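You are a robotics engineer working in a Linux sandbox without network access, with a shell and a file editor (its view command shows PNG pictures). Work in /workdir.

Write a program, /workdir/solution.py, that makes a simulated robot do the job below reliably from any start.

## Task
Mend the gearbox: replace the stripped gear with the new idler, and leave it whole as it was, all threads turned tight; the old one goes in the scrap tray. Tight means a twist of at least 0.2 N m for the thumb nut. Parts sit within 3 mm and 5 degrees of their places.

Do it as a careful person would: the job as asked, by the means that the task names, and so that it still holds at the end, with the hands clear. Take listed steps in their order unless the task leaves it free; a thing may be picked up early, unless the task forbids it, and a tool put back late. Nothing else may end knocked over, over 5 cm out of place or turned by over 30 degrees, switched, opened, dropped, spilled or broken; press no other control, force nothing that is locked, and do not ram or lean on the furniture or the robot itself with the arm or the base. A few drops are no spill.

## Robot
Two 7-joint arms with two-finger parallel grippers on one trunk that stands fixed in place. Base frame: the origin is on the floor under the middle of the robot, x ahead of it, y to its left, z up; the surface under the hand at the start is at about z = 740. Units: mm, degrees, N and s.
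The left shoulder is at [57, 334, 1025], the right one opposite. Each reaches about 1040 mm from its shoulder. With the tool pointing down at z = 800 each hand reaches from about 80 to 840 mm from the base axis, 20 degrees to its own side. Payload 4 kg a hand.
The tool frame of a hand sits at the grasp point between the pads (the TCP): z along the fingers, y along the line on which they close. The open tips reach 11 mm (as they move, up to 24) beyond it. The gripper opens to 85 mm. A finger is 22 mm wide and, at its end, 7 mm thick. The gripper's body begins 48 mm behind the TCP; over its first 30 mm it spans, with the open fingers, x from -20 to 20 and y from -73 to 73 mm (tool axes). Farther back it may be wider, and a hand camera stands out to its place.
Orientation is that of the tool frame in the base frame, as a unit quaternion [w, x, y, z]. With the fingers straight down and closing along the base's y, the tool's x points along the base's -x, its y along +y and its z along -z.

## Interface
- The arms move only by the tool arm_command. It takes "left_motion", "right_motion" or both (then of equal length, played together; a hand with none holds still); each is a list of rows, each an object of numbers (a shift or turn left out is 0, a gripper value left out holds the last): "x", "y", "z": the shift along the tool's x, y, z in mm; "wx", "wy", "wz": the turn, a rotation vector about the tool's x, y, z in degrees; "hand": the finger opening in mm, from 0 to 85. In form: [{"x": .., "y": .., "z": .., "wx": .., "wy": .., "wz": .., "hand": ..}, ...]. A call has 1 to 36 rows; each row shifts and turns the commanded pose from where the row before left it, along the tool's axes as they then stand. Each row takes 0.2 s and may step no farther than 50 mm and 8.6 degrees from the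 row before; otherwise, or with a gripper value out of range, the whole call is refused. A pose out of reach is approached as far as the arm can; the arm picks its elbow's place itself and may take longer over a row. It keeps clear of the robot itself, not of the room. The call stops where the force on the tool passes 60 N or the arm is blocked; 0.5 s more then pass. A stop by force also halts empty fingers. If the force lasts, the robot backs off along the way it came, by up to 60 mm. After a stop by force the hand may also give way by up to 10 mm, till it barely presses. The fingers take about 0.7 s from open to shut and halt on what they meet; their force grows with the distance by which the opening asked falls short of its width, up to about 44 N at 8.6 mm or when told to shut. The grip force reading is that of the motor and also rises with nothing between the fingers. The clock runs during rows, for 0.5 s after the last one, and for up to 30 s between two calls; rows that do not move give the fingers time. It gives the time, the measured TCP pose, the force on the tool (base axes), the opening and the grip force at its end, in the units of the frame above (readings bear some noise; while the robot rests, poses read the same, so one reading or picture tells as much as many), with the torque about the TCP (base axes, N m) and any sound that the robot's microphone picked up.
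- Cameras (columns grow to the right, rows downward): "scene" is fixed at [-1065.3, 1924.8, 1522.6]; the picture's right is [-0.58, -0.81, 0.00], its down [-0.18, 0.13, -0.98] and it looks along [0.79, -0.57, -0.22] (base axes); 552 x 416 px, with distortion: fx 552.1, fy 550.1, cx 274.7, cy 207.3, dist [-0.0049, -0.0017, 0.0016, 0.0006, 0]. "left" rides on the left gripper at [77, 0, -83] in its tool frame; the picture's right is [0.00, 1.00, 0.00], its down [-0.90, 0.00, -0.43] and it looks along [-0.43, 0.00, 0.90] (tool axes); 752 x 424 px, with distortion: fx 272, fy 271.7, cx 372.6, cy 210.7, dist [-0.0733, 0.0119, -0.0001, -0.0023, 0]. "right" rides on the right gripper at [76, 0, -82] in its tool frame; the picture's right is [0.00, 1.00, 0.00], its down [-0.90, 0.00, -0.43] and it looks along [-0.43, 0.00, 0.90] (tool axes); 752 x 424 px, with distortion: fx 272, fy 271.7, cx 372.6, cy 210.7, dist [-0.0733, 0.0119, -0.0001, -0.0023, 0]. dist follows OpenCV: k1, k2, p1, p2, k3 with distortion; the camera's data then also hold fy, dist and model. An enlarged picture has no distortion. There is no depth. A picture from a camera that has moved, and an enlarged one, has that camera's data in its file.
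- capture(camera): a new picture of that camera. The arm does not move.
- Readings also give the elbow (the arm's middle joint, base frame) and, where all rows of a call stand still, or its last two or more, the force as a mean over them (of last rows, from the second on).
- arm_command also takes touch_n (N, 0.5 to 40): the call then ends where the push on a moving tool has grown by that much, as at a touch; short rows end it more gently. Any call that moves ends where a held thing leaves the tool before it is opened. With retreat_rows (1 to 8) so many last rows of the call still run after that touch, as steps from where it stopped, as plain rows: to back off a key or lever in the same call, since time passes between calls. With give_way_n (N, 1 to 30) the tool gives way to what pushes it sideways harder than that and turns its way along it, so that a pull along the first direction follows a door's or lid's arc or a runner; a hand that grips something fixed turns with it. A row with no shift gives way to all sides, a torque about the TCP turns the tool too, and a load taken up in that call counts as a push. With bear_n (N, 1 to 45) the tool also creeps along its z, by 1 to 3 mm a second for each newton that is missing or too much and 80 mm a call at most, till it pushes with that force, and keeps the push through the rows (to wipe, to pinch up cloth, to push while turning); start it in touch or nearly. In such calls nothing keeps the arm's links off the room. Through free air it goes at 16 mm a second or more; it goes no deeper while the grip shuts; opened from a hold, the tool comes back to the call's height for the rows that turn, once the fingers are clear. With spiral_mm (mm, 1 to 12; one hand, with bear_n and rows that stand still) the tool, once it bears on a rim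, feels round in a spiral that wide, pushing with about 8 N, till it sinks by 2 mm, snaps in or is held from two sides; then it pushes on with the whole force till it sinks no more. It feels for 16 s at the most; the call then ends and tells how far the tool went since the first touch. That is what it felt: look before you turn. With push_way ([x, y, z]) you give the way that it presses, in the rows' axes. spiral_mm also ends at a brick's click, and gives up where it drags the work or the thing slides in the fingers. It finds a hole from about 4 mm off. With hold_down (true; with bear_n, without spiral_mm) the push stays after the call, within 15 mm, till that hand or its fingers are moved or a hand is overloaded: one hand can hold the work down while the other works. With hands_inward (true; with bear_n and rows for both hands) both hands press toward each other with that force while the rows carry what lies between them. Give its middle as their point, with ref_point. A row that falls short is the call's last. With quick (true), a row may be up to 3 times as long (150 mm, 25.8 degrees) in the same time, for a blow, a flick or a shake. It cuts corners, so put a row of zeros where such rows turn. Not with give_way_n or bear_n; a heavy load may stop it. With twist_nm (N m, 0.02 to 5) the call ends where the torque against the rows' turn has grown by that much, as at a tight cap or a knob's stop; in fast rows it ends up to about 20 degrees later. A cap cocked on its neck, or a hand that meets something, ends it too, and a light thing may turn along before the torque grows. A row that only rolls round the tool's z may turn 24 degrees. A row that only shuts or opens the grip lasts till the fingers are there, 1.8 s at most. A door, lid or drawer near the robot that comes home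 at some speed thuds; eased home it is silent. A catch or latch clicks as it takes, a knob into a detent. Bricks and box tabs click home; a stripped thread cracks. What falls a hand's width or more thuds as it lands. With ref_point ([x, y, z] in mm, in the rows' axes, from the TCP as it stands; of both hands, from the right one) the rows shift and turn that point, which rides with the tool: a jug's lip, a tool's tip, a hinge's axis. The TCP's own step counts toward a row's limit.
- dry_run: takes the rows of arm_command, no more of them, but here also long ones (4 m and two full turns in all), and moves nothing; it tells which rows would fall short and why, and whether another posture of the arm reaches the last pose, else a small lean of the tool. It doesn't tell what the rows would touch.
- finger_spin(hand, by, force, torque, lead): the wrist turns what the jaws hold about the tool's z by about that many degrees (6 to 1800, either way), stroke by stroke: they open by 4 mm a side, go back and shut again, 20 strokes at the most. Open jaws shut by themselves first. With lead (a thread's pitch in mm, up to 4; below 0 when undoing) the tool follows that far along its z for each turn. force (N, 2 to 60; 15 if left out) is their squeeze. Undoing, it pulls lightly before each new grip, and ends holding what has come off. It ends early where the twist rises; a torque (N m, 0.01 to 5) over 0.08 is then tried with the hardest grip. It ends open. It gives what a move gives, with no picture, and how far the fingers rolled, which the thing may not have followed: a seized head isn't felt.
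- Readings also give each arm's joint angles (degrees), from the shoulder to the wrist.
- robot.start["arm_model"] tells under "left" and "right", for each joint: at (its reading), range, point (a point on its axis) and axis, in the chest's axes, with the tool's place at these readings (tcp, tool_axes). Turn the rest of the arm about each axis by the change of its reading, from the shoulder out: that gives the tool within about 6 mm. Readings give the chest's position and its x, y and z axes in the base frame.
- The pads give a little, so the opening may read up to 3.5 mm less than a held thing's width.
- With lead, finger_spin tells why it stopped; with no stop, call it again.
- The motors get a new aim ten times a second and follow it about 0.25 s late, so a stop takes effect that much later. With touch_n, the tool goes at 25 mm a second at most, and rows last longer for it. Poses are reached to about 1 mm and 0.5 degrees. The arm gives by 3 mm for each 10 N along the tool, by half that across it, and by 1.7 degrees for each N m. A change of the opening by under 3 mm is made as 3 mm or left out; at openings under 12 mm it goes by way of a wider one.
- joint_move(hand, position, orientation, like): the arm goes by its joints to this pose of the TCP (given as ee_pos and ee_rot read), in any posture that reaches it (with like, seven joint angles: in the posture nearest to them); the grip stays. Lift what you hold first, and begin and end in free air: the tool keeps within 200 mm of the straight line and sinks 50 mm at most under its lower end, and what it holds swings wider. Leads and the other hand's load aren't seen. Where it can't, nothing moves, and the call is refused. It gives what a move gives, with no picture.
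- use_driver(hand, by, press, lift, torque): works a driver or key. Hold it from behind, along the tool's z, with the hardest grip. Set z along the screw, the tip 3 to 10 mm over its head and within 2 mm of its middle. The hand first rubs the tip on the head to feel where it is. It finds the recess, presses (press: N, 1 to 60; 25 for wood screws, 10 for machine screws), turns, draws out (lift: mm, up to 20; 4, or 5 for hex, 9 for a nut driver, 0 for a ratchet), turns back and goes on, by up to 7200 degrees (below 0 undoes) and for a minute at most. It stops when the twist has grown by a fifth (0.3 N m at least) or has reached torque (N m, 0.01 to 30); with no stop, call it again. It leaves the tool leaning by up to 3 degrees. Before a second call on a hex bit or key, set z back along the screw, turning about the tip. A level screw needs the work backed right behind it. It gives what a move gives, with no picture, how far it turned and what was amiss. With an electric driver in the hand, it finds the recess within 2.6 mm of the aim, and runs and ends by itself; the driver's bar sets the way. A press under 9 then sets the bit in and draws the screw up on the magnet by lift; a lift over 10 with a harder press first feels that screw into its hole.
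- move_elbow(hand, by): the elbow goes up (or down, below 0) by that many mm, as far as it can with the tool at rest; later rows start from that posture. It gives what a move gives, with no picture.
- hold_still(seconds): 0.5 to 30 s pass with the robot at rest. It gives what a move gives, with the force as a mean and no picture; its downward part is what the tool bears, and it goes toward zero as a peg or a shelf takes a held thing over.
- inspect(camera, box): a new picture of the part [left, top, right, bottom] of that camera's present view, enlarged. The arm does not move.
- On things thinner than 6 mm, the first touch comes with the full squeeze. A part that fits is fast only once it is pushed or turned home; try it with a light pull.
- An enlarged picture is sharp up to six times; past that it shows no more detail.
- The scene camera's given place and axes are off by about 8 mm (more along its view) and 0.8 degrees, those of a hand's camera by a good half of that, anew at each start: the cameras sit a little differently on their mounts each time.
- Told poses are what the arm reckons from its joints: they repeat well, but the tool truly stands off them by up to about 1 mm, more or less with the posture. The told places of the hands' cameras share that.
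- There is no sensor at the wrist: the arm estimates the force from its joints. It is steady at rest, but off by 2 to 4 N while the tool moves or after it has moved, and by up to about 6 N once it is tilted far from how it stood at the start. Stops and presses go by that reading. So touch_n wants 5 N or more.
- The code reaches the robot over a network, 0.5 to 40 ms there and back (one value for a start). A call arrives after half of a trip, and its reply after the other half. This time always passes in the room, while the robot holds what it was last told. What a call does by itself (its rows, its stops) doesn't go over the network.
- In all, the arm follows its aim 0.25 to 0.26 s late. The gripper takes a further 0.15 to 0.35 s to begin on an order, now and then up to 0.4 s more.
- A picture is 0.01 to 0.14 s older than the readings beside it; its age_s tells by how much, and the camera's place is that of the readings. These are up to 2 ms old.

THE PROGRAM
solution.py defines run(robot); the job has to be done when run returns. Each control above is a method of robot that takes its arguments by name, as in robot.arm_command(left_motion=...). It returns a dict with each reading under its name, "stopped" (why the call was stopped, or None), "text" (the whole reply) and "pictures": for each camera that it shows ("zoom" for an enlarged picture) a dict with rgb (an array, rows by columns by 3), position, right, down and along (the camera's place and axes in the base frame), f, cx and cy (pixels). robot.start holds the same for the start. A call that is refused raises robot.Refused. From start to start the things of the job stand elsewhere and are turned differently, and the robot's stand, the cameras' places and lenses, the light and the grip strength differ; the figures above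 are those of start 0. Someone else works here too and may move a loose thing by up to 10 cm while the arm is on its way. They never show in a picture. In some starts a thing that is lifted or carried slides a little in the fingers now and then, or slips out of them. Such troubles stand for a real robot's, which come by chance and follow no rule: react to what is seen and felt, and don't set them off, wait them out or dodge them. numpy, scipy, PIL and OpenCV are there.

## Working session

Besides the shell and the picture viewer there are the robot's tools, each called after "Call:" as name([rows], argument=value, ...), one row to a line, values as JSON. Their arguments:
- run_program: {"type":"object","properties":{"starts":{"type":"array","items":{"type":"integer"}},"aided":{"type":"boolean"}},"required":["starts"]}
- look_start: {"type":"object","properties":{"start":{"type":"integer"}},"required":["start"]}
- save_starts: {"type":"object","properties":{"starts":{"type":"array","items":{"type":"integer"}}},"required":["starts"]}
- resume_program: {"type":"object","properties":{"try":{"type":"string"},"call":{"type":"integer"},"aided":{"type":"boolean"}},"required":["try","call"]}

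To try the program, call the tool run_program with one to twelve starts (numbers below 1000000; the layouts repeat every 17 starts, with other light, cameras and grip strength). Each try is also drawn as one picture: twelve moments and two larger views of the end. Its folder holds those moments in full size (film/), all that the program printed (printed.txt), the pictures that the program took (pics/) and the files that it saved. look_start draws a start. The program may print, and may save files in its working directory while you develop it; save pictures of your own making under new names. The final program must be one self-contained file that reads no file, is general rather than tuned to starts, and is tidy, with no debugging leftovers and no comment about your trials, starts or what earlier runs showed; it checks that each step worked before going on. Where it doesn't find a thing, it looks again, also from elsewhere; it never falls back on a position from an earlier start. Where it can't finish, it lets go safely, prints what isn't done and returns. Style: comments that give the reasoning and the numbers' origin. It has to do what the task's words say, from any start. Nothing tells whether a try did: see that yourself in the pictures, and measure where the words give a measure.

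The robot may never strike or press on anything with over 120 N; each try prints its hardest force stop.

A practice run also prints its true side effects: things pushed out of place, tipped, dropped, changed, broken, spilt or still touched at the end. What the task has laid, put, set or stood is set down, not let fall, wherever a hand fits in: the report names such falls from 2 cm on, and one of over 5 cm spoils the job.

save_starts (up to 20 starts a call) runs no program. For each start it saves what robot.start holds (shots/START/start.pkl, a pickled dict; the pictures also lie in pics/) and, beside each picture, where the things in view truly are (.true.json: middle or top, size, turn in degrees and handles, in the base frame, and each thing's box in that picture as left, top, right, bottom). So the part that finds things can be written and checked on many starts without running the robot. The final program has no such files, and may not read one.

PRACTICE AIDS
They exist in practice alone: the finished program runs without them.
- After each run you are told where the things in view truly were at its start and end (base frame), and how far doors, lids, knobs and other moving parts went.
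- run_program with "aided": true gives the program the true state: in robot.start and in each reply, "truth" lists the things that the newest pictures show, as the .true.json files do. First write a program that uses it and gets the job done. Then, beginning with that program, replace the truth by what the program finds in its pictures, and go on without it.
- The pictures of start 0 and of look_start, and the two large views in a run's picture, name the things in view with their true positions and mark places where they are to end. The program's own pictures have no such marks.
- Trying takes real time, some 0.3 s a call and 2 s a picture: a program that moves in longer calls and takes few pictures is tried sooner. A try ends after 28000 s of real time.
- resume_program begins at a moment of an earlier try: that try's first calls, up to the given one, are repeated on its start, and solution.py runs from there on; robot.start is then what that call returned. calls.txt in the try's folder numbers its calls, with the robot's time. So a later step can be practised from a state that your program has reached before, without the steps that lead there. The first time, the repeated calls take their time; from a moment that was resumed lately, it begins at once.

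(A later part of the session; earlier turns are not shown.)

```bash
cd /workdir && ls && wc -l src/* && cat src/00_head* src/10_vision*
```

```text
dev
pics
runs
shots
solution.py
src
start0
   113 src/00_head.py
   239 src/10_vision.py
   113 src/15_lie.py
   129 src/20_box.py
   249 src/30_hand.py
   145 src/40_map.py
   291 src/50_work.py
   310 src/55_rescue.py
   465 src/60_job.py
  2054 total
"""Mend the gearbox: nuts off, cover off, stripped gear to the scrap tray, new idler in,
cover on, nuts on and tight.

Everything is found with the hand cameras. Each hand first calibrates its camera on the
gearbox, since the mounts are off by several mm. Every part has a round, flat top face with
a bore, and the two circles of that face give its place, on the bench and in the fingers.
Units are mm, degrees, N and N m, in the robot's base frame.
"""
import copy
from collections import namedtuple
from itertools import chain, product

import cv2
import numpy as np
from scipy import ndimage
from scipy.optimize import least_squares
from scipy.spatial.transform import Rotation

# ---------------------------------------------------------------------------- the parts
# Sizes were measured in rectified close-ups. Heights count from the bench top, and places
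# on the gearbox from its middle, along its length toward the brass pinion.
BENCH_Z = 740.0                 # "about", by the task; the calibration refines it
STUD_AT = (84.0, -84.0)
SHAFT_AT = 13.4                 # the idler's shaft, under the cover's knob
BUSH_BACK = 50.4                # from there back to the output shaft and the cover's bush
GEAR_SEAT, COVER_SEAT, NUT_SEAT = 27.0, 50.0, 55.0
SHAFT_TOP, STUD_TOP = 57.0, 68.5
BUSH_HEIGHT = 8.0               # over the cover's underside
GEAR_FACE = 10.0                # thickness of the toothed disc
TEETH = 24
THREAD_PITCH = 1.0              # M6
THREAD_LENGTH = 6.0             # a nut rises this far before it is free
PINION_AT, PINION_RADIUS = 50.0, 16.0
BOX_HALF, BASE_HEIGHT = (122.0, 41.0), 5.0      # the gearbox's base plate
TUB_HALF, TUB_HEIGHT = (99.0, 35.0), 37.0       # the housing on it
COVER_HALF = (98.0, 25.0)
TRAY_HALF, TRAY_HEIGHT, TRAY_FLOOR = (55.0, 45.0), 25.0, 4.0
BUSH_RINGS = (6.2, 4.15)


class Kind(namedtuple("Kind", "name colour rings clear body height radius depth")):
    """rings: radii of the flat top's rim and of its bore's chamfer. clear: the share of them that
    shows when it is upright. Any bore gives 0.5, and an upturned nut 0.65; a gear's rim is faint,
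    white on white, but its teeth vouch for it. body: its cylinders, each as radius, from and to
    (down from the top); the first is where it is gripped. depth: how far below the top the
    fingertips reach, 2 to 4 mm short of what lies beneath."""

    @property
    def width(self):
        return 2 * self.body[0][0]

    def shapes(self):
        """Its convex pieces as corner points, with the top face's middle at 0 and its axis along z."""
        rim = np.array([heading(angle) for angle in range(0, 360, 15)])
        shapes = [np.vstack([radius * rim - top * UP, radius * rim - foot * UP]) for radius, top, foot in self.body]
        if self is COVER:
            shapes.append(np.array([(a * COVER_HALF[0] - SHAFT_AT, b * COVER_HALF[1], -down)
                                    for a in np.linspace(-1, 1, 9) for b in (-1, 1)
                                    for down in (self.body[0][2], self.height)]))
        return shapes


GEAR_BODY = ((10.0, 0.0, 12.5), (26.0, 12.5, 22.5))
NUT = Kind("thumb nut", "brass", (12.1, 4.1), 0.7, ((13.0, 0.0, 11.0), (7.7, 11.0, 19.0)), 19.0, 13.0, 14.0)
COVER = Kind("cover", "white", (10.2, 4.15), 0.58, ((11.0, 0.0, 13.0),), 18.0, 25.0, 10.5)
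OLD_GEAR = Kind("stripped gear", "beige", (9.15, 4.0), 0.3, GEAR_BODY, 22.5, 26.0, 10.0)
IDLER = Kind("idler", "white", (9.15, 4.0), 0.3, GEAR_BODY, 22.5, 26.0, 10.0)

UP = np.array([0.0, 0.0, 1.0])


class Failed(Exception):
    """A step could not be done, even after trying again."""


class Mishap(Exception):
    """Something went wrong that another try may put right."""


class Slip(Mishap):
    """A part left the fingers."""


def heading(angle):
    return np.array([np.cos(np.radians(angle)), np.sin(np.radians(angle)), 0.0])


def bearing(vector):
    return float(np.degrees(np.arctan2(vector[1], vector[0])))


def wrap(angle, period=360.0):
    return (angle + period / 2) % period - period / 2


def gap(a, b):
    """Horizontal distance."""
    return float(np.hypot(a[0] - b[0], a[1] - b[1]))


def at_height(point, z):
    return np.array([point[0], point[1], z], float)


def turn(rotation_vector):
    return Rotation.from_rotvec(np.asarray(rotation_vector, float), degrees=True).as_matrix()


def slant(normal):
    """Angle between a unit vector and the vertical."""
    return float(np.degrees(np.arccos(np.clip(normal[2], -1, 1))))


# ---------------------------------------------------------------------------- pictures
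class Eye:
    """What has been learnt about one hand camera."""

    def __init__(self):
        self.error = np.zeros(6)    # its true pose in the told one: shift, rotation vector
        self.bench_tint = None      # the bench's colour as this camera sees it


class View:
    """One picture with its camera; it always uses the eye's newest calibration."""

    def __init__(self, picture, eye):
        self.eye = eye
        self.rgb = np.ascontiguousarray(picture["rgb"])
        self.told_place = np.asarray(picture["position"], float)
        self.told_axes = np.array([picture[k] for k in ("right", "down", "along")], float).T
        self.focal = np.array([picture["f"], picture.get("fy", picture["f"])], float)
        self.centre = np.array([picture["cx"], picture["cy"]], float)
        self.dist = np.asarray(picture.get("dist", np.zeros(5)), float)
        self.size = np.array(self.rgb.shape[1::-1])
        self._colours = None

    def camera(self, error=None):
        error = self.eye.error if error is None else error
        return self.told_place + self.told_axes @ error[:3], self.told_axes @ turn(error[3:])

    def project(self, points, error=None):
        place, axes = self.camera(error)
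        local = (np.asarray(points, float) - place) @ axes
        depth = np.maximum(local[..., 2], 1e-3)
        x, y = local[..., 0] / depth, local[..., 1] / depth
        r2 = np.minimum(x * x + y * y, 5.0)     # beyond the picture's corners the model folds back
        k1, k2, p1, p2, k3 = self.dist
        gain = 1 + r2 * (k1 + r2 * (k2 + r2 * k3))
        xc, yc = np.clip(x, -3, 3), np.clip(y, -3, 3)
        u = x * gain + 2 * p1 * xc * yc + p2 * (r2 + 2 * xc * xc)
        v = y * gain + p1 * (r2 + 2 * yc * yc) + 2 * p2 * xc * yc
        return np.clip(np.stack([u, v], -1) * self.focal + self.centre, -1e4, 1e4)

    def rays(self, pixels):
        flat = ((np.reshape(pixels, (-1, 2)) - self.centre) / self.focal)[:, None, :]
        ideal = cv2.undistortPoints(flat, np.eye(3), self.dist)[:, 0]
        rays = np.c_[ideal, np.ones(len(ideal))] @ self.camera()[1].T
        return rays.reshape(np.shape(pixels)[:-1] + (3,))

    def on_plane(self, pixels, z):
        place, rays = self.camera()[0], self.rays(pixels)
        return place + rays * ((z - place[2]) / np.minimum(rays[..., 2], -1e-3))[..., None]

    def sees(self, points, border=0.0):
        pixels = self.project(points)
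        return np.all((pixels >= border) & (pixels <= self.size - 1 - border), -1)

    def sample(self, image, points, outside=cv2.BORDER_CONSTANT):
        """The image's values at a two-dimensional array of world points."""
        pixels = self.project(points).astype(np.float32)
        return cv2.remap(image, pixels[..., 0], pixels[..., 1], cv2.INTER_LINEAR, borderMode=outside)

    def pixel_size(self, point):
        place, axes = self.camera()
        return float(max((point - place) @ axes[:, 2], 1.0) / self.focal[0])

    def colours(self):
        """Masks of the colours that matter. The cameras' casts differ a lot, so hues are log
        ratios (red/green, blue/green) taken relative to the green bench top."""
        if self._colours is None:
            logs = np.log(cv2.GaussianBlur(self.rgb.astype(np.float32), (0, 0), 0.9) + 8)
            tint, level = logs[..., ::2] - logs[..., 1:2], logs[..., 1]
            if self.eye.bench_tint is None:
                self.eye.bench_tint = find_bench_tint(tint[level > np.log(70)])
            red, blue = np.moveaxis(tint - self.eye.bench_tint, -1, 0)
            bench = (np.abs(red) < 0.095) & (np.abs(blue) < 0.13) & (level > np.log(55))
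            light = level - (np.median(level[bench]) if bench.any() else np.log(160))
            bench &= light > -0.36      # polished steel mirrors the bench, but darker
            warmth, scarlet = red - blue, (red > 0.85) & (blue > -0.25) & (light > -2.4)
            self._colours = {
                "bench": bench,
                "white": (red > 0.1) & (red < 0.36) & (blue > -0.05) & (blue < 0.35) & (light > -0.45),
                "beige": (warmth > 0.3) & (warmth < 0.95) & (light > -0.8) & ~scarlet,
                "brass": (warmth > 0.5) & (blue < -0.2) & (light > -1.5) & ~scarlet,
                "blue": (warmth < -0.16) & (light > -1.6),
                "red": scarlet,
            }
        return self._colours

    def without(self, shapes, keep):
        """The same view, with its colours only in the mask to keep and outside these convex shapes."""
        for points in shapes:
            cv2.fillConvexPoly(keep, cv2.convexHull(self.project(points).astype(np.int32)), 0)
        other = copy.copy(self)
        other._colours = {name: mask & (keep > 0) for name, mask in self.colours().items()}
        return other


def find_bench_tint(tints):
    """The greenest of the large colour clusters; the floor and the leaflets are redder."""
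    counts, red, blue = np.histogram2d(*tints.T, bins=100, range=[[-1, 1], [-1.3, 0.7]])
    mass = ndimage.uniform_filter(counts, 5) * 25 / len(tints)
    smooth = ndimage.gaussian_filter(counts, 1.2)
    peaks = np.argwhere((smooth == ndimage.maximum_filter(smooth, 7)) & (mass > 0.04))
    if not len(peaks):
        peaks = np.argwhere(smooth == smooth.max())
    centres = np.c_[red[peaks[:, 0]], blue[peaks[:, 1]]] + 0.01
    best = centres[np.argmin(2 * centres[:, 0] + np.maximum(centres[:, 1], 0) * 4)]
    return np.median(tints[np.all(np.abs(tints - best) < 0.07, 1)], 0)


# ---------------------------------------------------------------------------- round faces
Face = namedtuple("Face", "centre normal quality")


def plane_axes(normal):
    first = np.cross([0.0, 1.0, 0.0], normal)
    first /= np.linalg.norm(first)
    return first, np.cross(normal, first)


def edge_field(image):
    """Edge directions as doubled angles, so that dark-to-light and light-to-dark agree, with
    a weight that saturates: polished metal makes any contrast from faint to glaring."""
    gx = cv2.Sobel(image, cv2.CV_32F, 0, 1, scale=0.125)
    gy = cv2.Sobel(image, cv2.CV_32F, 1, 0, scale=0.125)
    xx, yy, xy = (gx * gx).sum(-1), (gy * gy).sum(-1), (gx * gy).sum(-1)
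    scale = xx + yy + max(20.0, 6 * float(np.median(xx + yy)))
    return (xx - yy) / scale, 2 * xy / scale


def search_face(view, rings, guess, reach, normal=UP):
    """Where, within reach of the guess and in its plane, the edges best form these circles."""
    step = float(np.clip(view.pixel_size(guess), 0.2, 0.45))
    inner = int(np.ceil((max(rings) + 1.5) / step))
    half = inner + int(np.ceil(reach / step))
    ex, ey = plane_axes(normal)
    a, b = np.mgrid[-half:half + 1, -half:half + 1] * step
    image = view.sample(view.rgb, guess + a[..., None] * ex + b[..., None] * ey, cv2.BORDER_REPLICATE)
    field = edge_field(cv2.GaussianBlur(image.astype(np.float32), (0, 0), 0.8))
    a, b = np.mgrid[-inner:inner + 1, -inner:inner + 1] * step
    radius, angle = np.hypot(a, b), 2 * np.arctan2(b, a)
    bands = [np.exp(-0.5 * ((radius - r) / step) ** 2) for r in rings]
    weight = sum(band / band.sum() for band in bands) / len(rings)
    score = sum(cv2.matchTemplate(part, (weight * wave(angle)).astype(np.float32), cv2.TM_CCORR)
                for part, wave in zip(field, (np.cos, np.sin)))
    i, j = np.unravel_index(np.argmax(score), score.shape)
    middle = half - inner
    return guess + (i - middle) * step * ex + (j - middle) * step * ey, float(score[i, j])


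def ring_edges(view, image, rings, centre, normal, span):
    """Rays through the strongest edge within span of each circle, every 5 degrees."""
    ex, ey = plane_axes(normal)
    angles = np.radians(np.arange(0, 360, 5.0))
    spokes = np.tile(np.outer(np.cos(angles), ex) + np.outer(np.sin(angles), ey), (len(rings), 1))
    radii = np.repeat(rings, len(angles))
    offsets = np.linspace(-span, span, 25)
    points = centre + spokes[:, None] * (radii[:, None] + offsets)[..., None]
    profile = view.sample(image, points, cv2.BORDER_REPLICATE)
    slope = np.linalg.norm(np.gradient(profile, offsets, axis=1), axis=2)
    slope = ndimage.gaussian_filter1d(slope, 1.5, axis=1, mode="nearest")
    peak = np.zeros(slope.shape, bool)
    peak[:, 1:-1] = (slope[:, 1:-1] >= slope[:, :-2]) & (slope[:, 1:-1] > slope[:, 2:])
    ranked = slope * peak * np.exp(-0.5 * (offsets / (0.6 * span)) ** 2)
    rows, best = np.arange(len(radii)), np.clip(ranked.argmax(1), 1, len(offsets) - 2)
    before, here, after = (slope[rows, best + k] for k in (-1, 0, 1))
    shift = np.clip(0.5 * (before - after) / np.minimum(before - 2 * here + after, -1e-6), -1, 1)
    edges = centre + spokes * (radii + offsets[best] + shift * (offsets[1] - offsets[0]))[:, None]
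    # Below some 4 grey levels a pixel it is grain, not an edge.
    good = peak[rows, best] & (here * view.pixel_size(centre) > 4) & view.sees(edges, 1)
    return edges[good] - view.camera()[0], radii[good], len(radii)


def fit_face(view, rings, centre, normal=UP, free=2):
    """Refine a face's pose. free: 2 keeps it in its plane, 3 also takes its distance from its
    size, 5 also its tilt from its shape. The quality is the share of the circles that fits."""
    image = cv2.GaussianBlur(view.rgb.astype(np.float32), (0, 0), 0.7)
    place, grain = view.camera()[0], max(0.06, 0.35 * view.pixel_size(centre))
    quality = 0.0
    for span in (0.8, 0.55, 0.45):
        rays, radii, total = ring_edges(view, image, rings, centre, normal, max(span, 5 * grain))
        if len(radii) < 0.2 * total:
            return Face(centre, normal, 0.0)
        ex, ey = plane_axes(normal)

        def posed(values):
            v = np.r_[values, np.zeros(5 - free)]
            return centre + v[0] * ex + v[1] * ey + v[2] * normal, turn(v[3] * ex + v[4] * ey) @ normal

        def misfit(values):
            c, n = posed(values)
            hits = place + rays * ((c - place) @ n / (rays @ n))[:, None]
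            return np.linalg.norm(hits - c, axis=1) - radii

        result = least_squares(misfit, np.zeros(free), loss="cauchy", f_scale=grain, max_nfev=30)
        centre, normal = posed(result.x)
        quality = float(np.sum(np.abs(result.fun) < 2 * grain) / total)
    return Face(centre, normal, quality)


def find_face(view, rings, guess, reach, free=2, heights=(0.0,), normal=UP):
    """The best face near the guess; heights are tried along the line of sight."""
    sight = guess - view.camera()[0]
    starts = [search_face(view, rings, guess + sight * h / (sight @ normal), reach, normal) for h in heights]
    starts.sort(key=lambda start: -start[1])
    faces = [fit_face(view, rings, centre, normal, free) for centre, _ in starts[:2]]
    return max(faces, key=lambda face: face.quality)


def tooth_phase(view, hub_top, normal=UP):
    """Bearing of a tooth's middle (modulo the tooth pitch) and how clearly the teeth show.
    The teeth's top faces are lighter than their flanks and than what lies between them."""
    ex, ey = plane_axes(normal)
    angles = np.radians(np.arange(0, 360, 0.5))
    spokes = np.outer(np.cos(angles), ex) + np.outer(np.sin(angles), ey)
    disc = hub_top - normal * (IDLER.height - GEAR_FACE)
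    points = disc + spokes * np.linspace(22.6, 24.6, 5)[:, None, None]
    profile = view.sample(view.rgb[..., 0].astype(np.float32), points).mean(0)
    per_tooth = profile.reshape(TEETH, -1)
    per_tooth = per_tooth - per_tooth.mean(1, keepdims=True)
    waves = (per_tooth * np.exp(1j * TEETH * angles).reshape(TEETH, -1)).mean(1)
    # Each tooth votes with at most the weight of a clear one, so fingers and gaps don't sway it.
    vote = np.mean(waves / (np.abs(waves) + 6.0))
    return float(np.degrees(np.angle(vote)) / TEETH), float(np.abs(vote))


def cover_bearing(view, knob, normal, expected):
    """The bearing of the cover's length, from its brass bush to its knob, or None."""
    ex, ey = plane_axes(normal)
    level = knob - (COVER.height - BUSH_HEIGHT) * normal
    for by in (0, 20, -20, 40, -40, 60, -60, 80, -80, 100, -100, 120, -120, 140, -140, 160, -160, 180):
        angle = np.radians(expected + by)
        guess = level - BUSH_BACK * (ex * np.cos(angle) + ey * np.sin(angle))
        if view.sees(guess, 5):
            bush = find_face(view, BUSH_RINGS, guess, 10.0, 2, normal=normal)
            dbg('   bush', by, 'q %.2f' % bush.quality, 'dist %.2f' % np.linalg.norm(level - bush.centre))  #DBG
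            if bush.quality > 0.55 and abs(np.linalg.norm(level - bush.centre) - BUSH_BACK) < 3.5:
                return bearing([(level - bush.centre) @ ex, (level - bush.centre) @ ey])
    return None
```

```bash
cd /workdir && cat src/15_lie* src/20_box*
```

```text
# ---------------------------------------------------------------------------- fallen parts
NUT_SLANTS = (58.0, 90.0, 180.0)    # how a fallen nut comes to rest: on both rims, on its side, on its top


class Lie(namedtuple("Lie", "face frame quality")):
    """How a part lies: the middle of its top face, and its axes as a matrix's columns."""

    @property
    def axis(self):
        return self.frame[:, 2]

    def shapes(self, kind):
        return [self.face + shape @ self.frame.T for shape in kind.shapes()]


def tipped_frames(most, step):
    """Frames whose axes are spread evenly, up to that angle from the vertical."""
    return [turn(azimuth * UP) @ turn([0.0, tip, 0.0]) for tip in np.arange(0, most + 1, step)
            for azimuth in np.linspace(0, 360, max(1, round(360 * np.sin(np.radians(tip)) / step)), endpoint=False)]


class Screen:
    """A view's evidence for a colour, on a plane through a point and square to the line of sight.
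    The colour counts for a part and the bench against it. Glare may well be on a part;
    anything else may be behind it or hide it."""

    def __init__(self, view, colour, point, reach, cell):
        self.eye, self.point, self.cell = view.camera()[0], point, cell
        self.sight = (point - self.eye) / np.linalg.norm(point - self.eye)
        self.axes = np.array(plane_axes(-self.sight))
        self.half = int(reach / cell)
        masks = view.colours()
        evidence = np.select([masks[colour], masks["bench"] | masks["red"] | masks["blue"], view.rgb[..., 0] > 235],
                             [1.0, -1.0, 0.7], -0.3).astype(np.float32)
        steps = np.moveaxis(np.mgrid[-self.half:self.half + 1, -self.half:self.half + 1], 0, -1) * cell
        self.evidence = view.sample(evidence, point + steps @ self.axes)

    def cells(self, points):
        """Where points appear, in cells from the middle."""
        rays = points - self.eye
        hits = self.eye + rays * ((self.point - self.eye) @ self.sight / (rays @ self.sight))[:, None]
        return (hits - self.point) @ self.axes.T / self.cell

    def sums(self, shapes):
        """The evidence within the shapes' outline in mm2, for every shift of it."""
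        corners = [self.cells(shape) for shape in shapes]
        half = int(np.abs(np.vstack(corners)).max()) + 1
        mask = np.zeros((2 * half + 1,) * 2, np.uint8)
        for points in corners:
            hull = cv2.convexHull(((points[:, ::-1] + half) * 16).astype(np.int32))
            cv2.fillConvexPoly(mask, hull, 1, shift=4)
        return cv2.filter2D(self.evidence, -1, mask.astype(np.float32), borderType=cv2.BORDER_CONSTANT) * self.cell ** 2


def match_body(views, kind, middle, offsets, frames, cell, bench, height_at):
    """Of these frames and these offsets of a round part's middle, the pair whose outlines suit
    the views best. The quality is the evidence over the area that the part shows when upright."""
    reach = np.abs(offsets).max() * 1.3 + kind.radius + 8
    screens = [Screen(view, kind.colour, middle, reach, cell) for view in views]
    spots = [tuple(np.clip(np.round(s.cells(middle + offsets)).astype(int) + s.half, 0, 2 * s.half).T) for s in screens]
    best, highest = Lie(middle, frames[0], -np.inf), height_at(middle + offsets) - bench
    for frame in frames:
        lie = Lie(middle + frame[:, 2] * kind.height / 2, frame, 0.0)
        shapes = lie.shapes(kind)
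        score = np.mean([s.sums(shapes)[spot] for s, spot in zip(screens, spots)], 0) / (np.pi * kind.radius ** 2)
        # It can be neither in the bench nor in the air, and is likelier on it than on something else.
        over = np.vstack(shapes)[:, 2].min() + offsets[:, 2] - bench
        score -= np.where((over < -2) | (over > highest), 9.0, np.clip(over - 1, 0, 4) * 0.008)
        k = int(np.argmax(score))
        if score[k] > best.quality:
            best = Lie(lie.face + offsets[k], frame, float(score[k]))
    return best


def find_body(views, kind, guess, bench, height_at):
    """How a nut or gear lies near the guess, from its outlines: roughly, then ever more finely."""
    lie = Lie(at_height(guess, bench + 45 + kind.height / 2), np.eye(3), 0.0)
    for reach, step, most, angle in (((42, 42, 42), 3.0, 180, 45), ((12, 12, 18), 1.5, 180, 15), ((3, 3, 4), 0.5, 16, 4)):
        offsets = np.stack(np.meshgrid(*(np.arange(-r, r + 0.1, step) for r in reach)), -1).reshape(-1, 3)
        frames = [lie.frame @ frame for frame in tipped_frames(most, angle)]
        middle = lie.face - lie.axis * kind.height / 2
        lie = match_body(views, kind, middle, offsets, frames, max(0.4, step / 2), bench, height_at)
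    if kind is NUT and lie.quality > 0.3:
        # Its foot lies in the dark, so the top face tells more surely whether it is upright.
        top = lie.face + (UP - lie.axis) * kind.height / 2
        faces = [find_face(view, kind.rings, top, 6.0, 3) for view in views]
        if np.median([face.quality for face in faces]) > 0.8:
            centre = np.mean([face.centre for face in faces if face.quality > 0.8], 0)
            return Lie(centre, np.eye(3), lie.quality)
        for rest in NUT_SLANTS:
            if abs(slant(lie.axis) - rest) < 13 and np.vstack(lie.shapes(kind))[:, 2].min() < bench + 4:
                frame = turn(bearing(lie.axis) * UP) @ turn([0.0, rest, 0.0])
                return Lie(top + (frame[:, 2] - UP) * kind.height / 2, frame, lie.quality)
    return lie


def find_cover(views, guess, bench):
    """How the cover lies near the guess. Its plate is clear, so the knob and the bush have to tell."""
    best = Lie(guess, np.eye(3), 0.0)
    for view in views:
        sight = guess - view.camera()[0]
        starts = [(*search_face(view, COVER.rings, guess + sight * (bench + height - guess[2]) / sight[2], 62.0, frame[:, 2]), frame[:, 2])
                  for height in (20, 38, 56, 74) for frame in tipped_frames(44, 22)]
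        starts.sort(key=lambda start: -start[1])
        for centre, _, normal in starts[:8]:
            knob = fit_face(view, COVER.rings, centre, normal, 5)
            if knob.quality > max(best.quality, 0.5) and knob.centre[2] > bench + 8:
                yaw = cover_bearing(view, knob.centre, knob.normal, 0.0)
                if yaw is not None:
                    best = Lie(knob.centre, np.c_[(*plane_axes(knob.normal), knob.normal)] @ turn(yaw * UP), knob.quality)
    return best


# ---------------------------------------------------------------------------- the gearbox
class Box(namedtuple("Box", "middle yaw")):
    """The gearbox's pose: its middle on the bench top, and the bearing of its length."""

    def point(self, along, height=0.0, across=0.0):
        return self.middle + along * heading(self.yaw) + across * heading(self.yaw + 90) + height * UP


# How the closed gearbox looks from above: colour, radius, height, places (along, across), weight.
GEARBOX_LOOK = (
    ("brass", 10, NUT_SEAT + 12, [(along, 0) for along in STUD_AT], 1.0),
    ("blue", 24, GEAR_SEAT + GEAR_FACE, [(SHAFT_AT - BUSH_BACK, 0)], 1.5),
    ("blue", 8, 5, [(along, across) for along in (-111, 111) for across in (-12, 12)], 0.25),
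    ("blue", 20, GEAR_SEAT + GEAR_FACE, [(25, 0)], -1.0),
    ("brass", 10, NUT_SEAT + 12, [(along, across) for along in STUD_AT for across in (-40, 40)], -0.5),
    ("bench", 14, GEAR_SEAT, [(-60, 0), (0, 0), (60, 0)], -0.5),
    ("bench", 10, 0, [(along, across) for along in (-90, 0, 90) for across in (-80, 80)], 0.25),
)


def match_gearbox(views):
    """The pose within the arms' reach that best explains the views, and its score."""
    cell = 3.0
    x, y = np.mgrid[200:1000:cell, -700:700:cell]
    layers = []
    for colour, radius, height, places, weight in GEARBOX_LOOK:
        points = np.stack([x, y, np.full_like(x, BENCH_Z + height)], -1)
        seen = [view.sample(view.colours()[colour].astype(np.float32), points) for view in views]
        size = (int(round(1.8 * radius / cell)) | 1,) * 2
        shares = [cv2.blur(part, size) for part in seen]
        # A finger may hide a mark in one view, so the best view speaks for a mark.
        layers.append((np.max(shares, 0) if weight > 0 else np.mean(shares, 0), places, weight))
    best = (-np.inf, None)
    for yaw in range(-180, 180, 4):
        score = np.zeros(x.shape, np.float32)
        for layer, places, weight in layers:
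            for along, across in places:
                dx, dy, _ = (along * heading(yaw) + across * heading(yaw + 90)) / cell
                score += weight * cv2.warpAffine(layer, np.float32([[1, 0, -dy], [0, 1, -dx]]), x.shape[::-1])
        i, j = np.unravel_index(np.argmax(score), score.shape)
        if score[i, j] > best[0]:
            best = (float(score[i, j]), Box(np.array([x[i, j], y[i, j], BENCH_Z]), float(yaw)))
    return best[1], best[0]


def gearbox_marks(box):
    """The round faces on the closed gearbox: their circles and their places."""
    return ([(NUT.rings, box.point(along, NUT_SEAT + NUT.height)) for along in STUD_AT]
            + [(COVER.rings, box.point(SHAFT_AT, COVER_SEAT + COVER.height))])


def adjust(eye, box, sightings):
    """Fit the camera's error and the gearbox's pose to sightings (view, mark, pixel, distance).
    Gives the gearbox and each sighting's miss in mm."""
    views = list({id(s[0]): s[0] for s in sightings}.values())

    def misses(values):
        error, marks = values[:6], gearbox_marks(Box(values[6:9], values[9]))
        result = []
        for view, mark, pixel, distance in sightings:
            point = marks[mark][1] + values[10:].reshape(-1, 3)[views.index(view)]
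            across = (view.project(point, error) - pixel) * distance / view.focal[0]
            # A circle's size tells its distance some ten times less well than its place.
            result.append([*across, 0.1 * (np.linalg.norm(point - view.camera(error)[0]) - distance)])
        return np.array(result)

    def residuals(values):
        # Spreads by the task: the mount some 5 mm and 0.5 degrees, each told pose up to 1 mm.
        soft = np.arcsinh(misses(values).ravel() / 0.15)
        return np.r_[soft, values[:3] / 5, values[3:6] / 0.5, (values[8] - BENCH_Z) / 2, values[10:] / 0.4]

    values = least_squares(residuals, np.r_[eye.error, box.middle, box.yaw, np.zeros(3 * len(views))]).x
    eye.error = values[:6]
    return Box(values[6:9], float(values[9])), np.linalg.norm(misses(values), axis=1)


def sight_marks(view, box, reach):
    """The gearbox's round faces that show well in this view."""
    sightings = []
    for mark, (rings, place) in enumerate(gearbox_marks(box)):
        if view.sees(place, 15):
            face = find_face(view, rings, place, reach, 3, (0.0, -7.0, 7.0) if reach > 8 else (0.0,))
            if face.quality > 0.6 and abs(face.centre[2] - place[2]) < 2 + reach:
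                distance = np.linalg.norm(face.centre - view.camera()[0])
                sightings.append((view, mark, view.project(face.centre), distance))
    return sightings


def round_patches(views, colour, radius, z, area):
    """Places in the area (an array of points) where a view shows a lone round patch of the
    colour, most distinct first."""
    cell = float(area[1, 0, 0] - area[0, 0, 0])
    points = np.dstack([area[..., :2], np.full(area.shape[:2], z)])
    span = int((radius + 18) / cell) + 1
    distance = np.hypot(*np.mgrid[-span:span + 1, -span:span + 1]) * cell
    inner, outer = distance <= radius - 1, (distance > radius + 8) & (distance < radius + 18)
    kernel = (inner / inner.sum() - outer / outer.sum()).astype(np.float32)
    score = np.max([cv2.filter2D(view.sample(view.colours()[colour].astype(np.float32), points), -1, kernel)
                    for view in views], 0)
    smooth = cv2.GaussianBlur(score, (0, 0), 1.0)
    peaks = (smooth == ndimage.maximum_filter(smooth, 2 * span + 1)) & (score > 0.4)
    order = np.argsort(-score[peaks])
    return list(zip(points[peaks][order], score[peaks][order]))


def match_tray(views, area, allowed):
    """The red tray's footprint and the share of it that is seen red. Bare bench within the
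    outline counts against a place, and red outside; what is hidden counts neither way."""
    cell = float(area[1, 0, 0] - area[0, 0, 0])
    points = np.dstack([area[..., :2], np.full(area.shape[:2], BENCH_Z + TRAY_HEIGHT / 2)])
    red, bench = (np.mean([view.sample(view.colours()[colour].astype(np.float32), points) for view in views], 0)
                  for colour in ("red", "bench"))
    seen = np.maximum(red + bench, 0.5 / len(views))
    red, bench = red / seen, bench / seen
    span = int((np.hypot(*TRAY_HALF) + 20) / cell)
    dx, dy = np.mgrid[-span:span + 1, -span:span + 1] * cell
    best = (-np.inf, None, 0.0)
    for yaw in range(0, 180, 6):
        c, s, _ = heading(yaw)
        beyond = np.maximum(np.abs(dx * c + dy * s) - TRAY_HALF[0], np.abs(dy * c - dx * s) - TRAY_HALF[1])
        inner, outer = (beyond <= 0).astype(np.float32), ((beyond > 0) & (beyond < 20)).astype(np.float32)
        share = cv2.filter2D(red, -1, inner / inner.sum())
        score = share + cv2.filter2D(bench - red, -1, outer / inner.sum() / 2) - cv2.filter2D(bench, -1, inner / inner.sum())
        i, j = np.unravel_index(np.argmax(np.where(allowed, score, -9)), score.shape)
        if score[i, j] > best[0]:
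            best = (score[i, j], Footprint(at_height(points[i, j], BENCH_Z), yaw, TRAY_HALF, TRAY_HEIGHT), share[i, j])
    return best[1], float(best[2])
```

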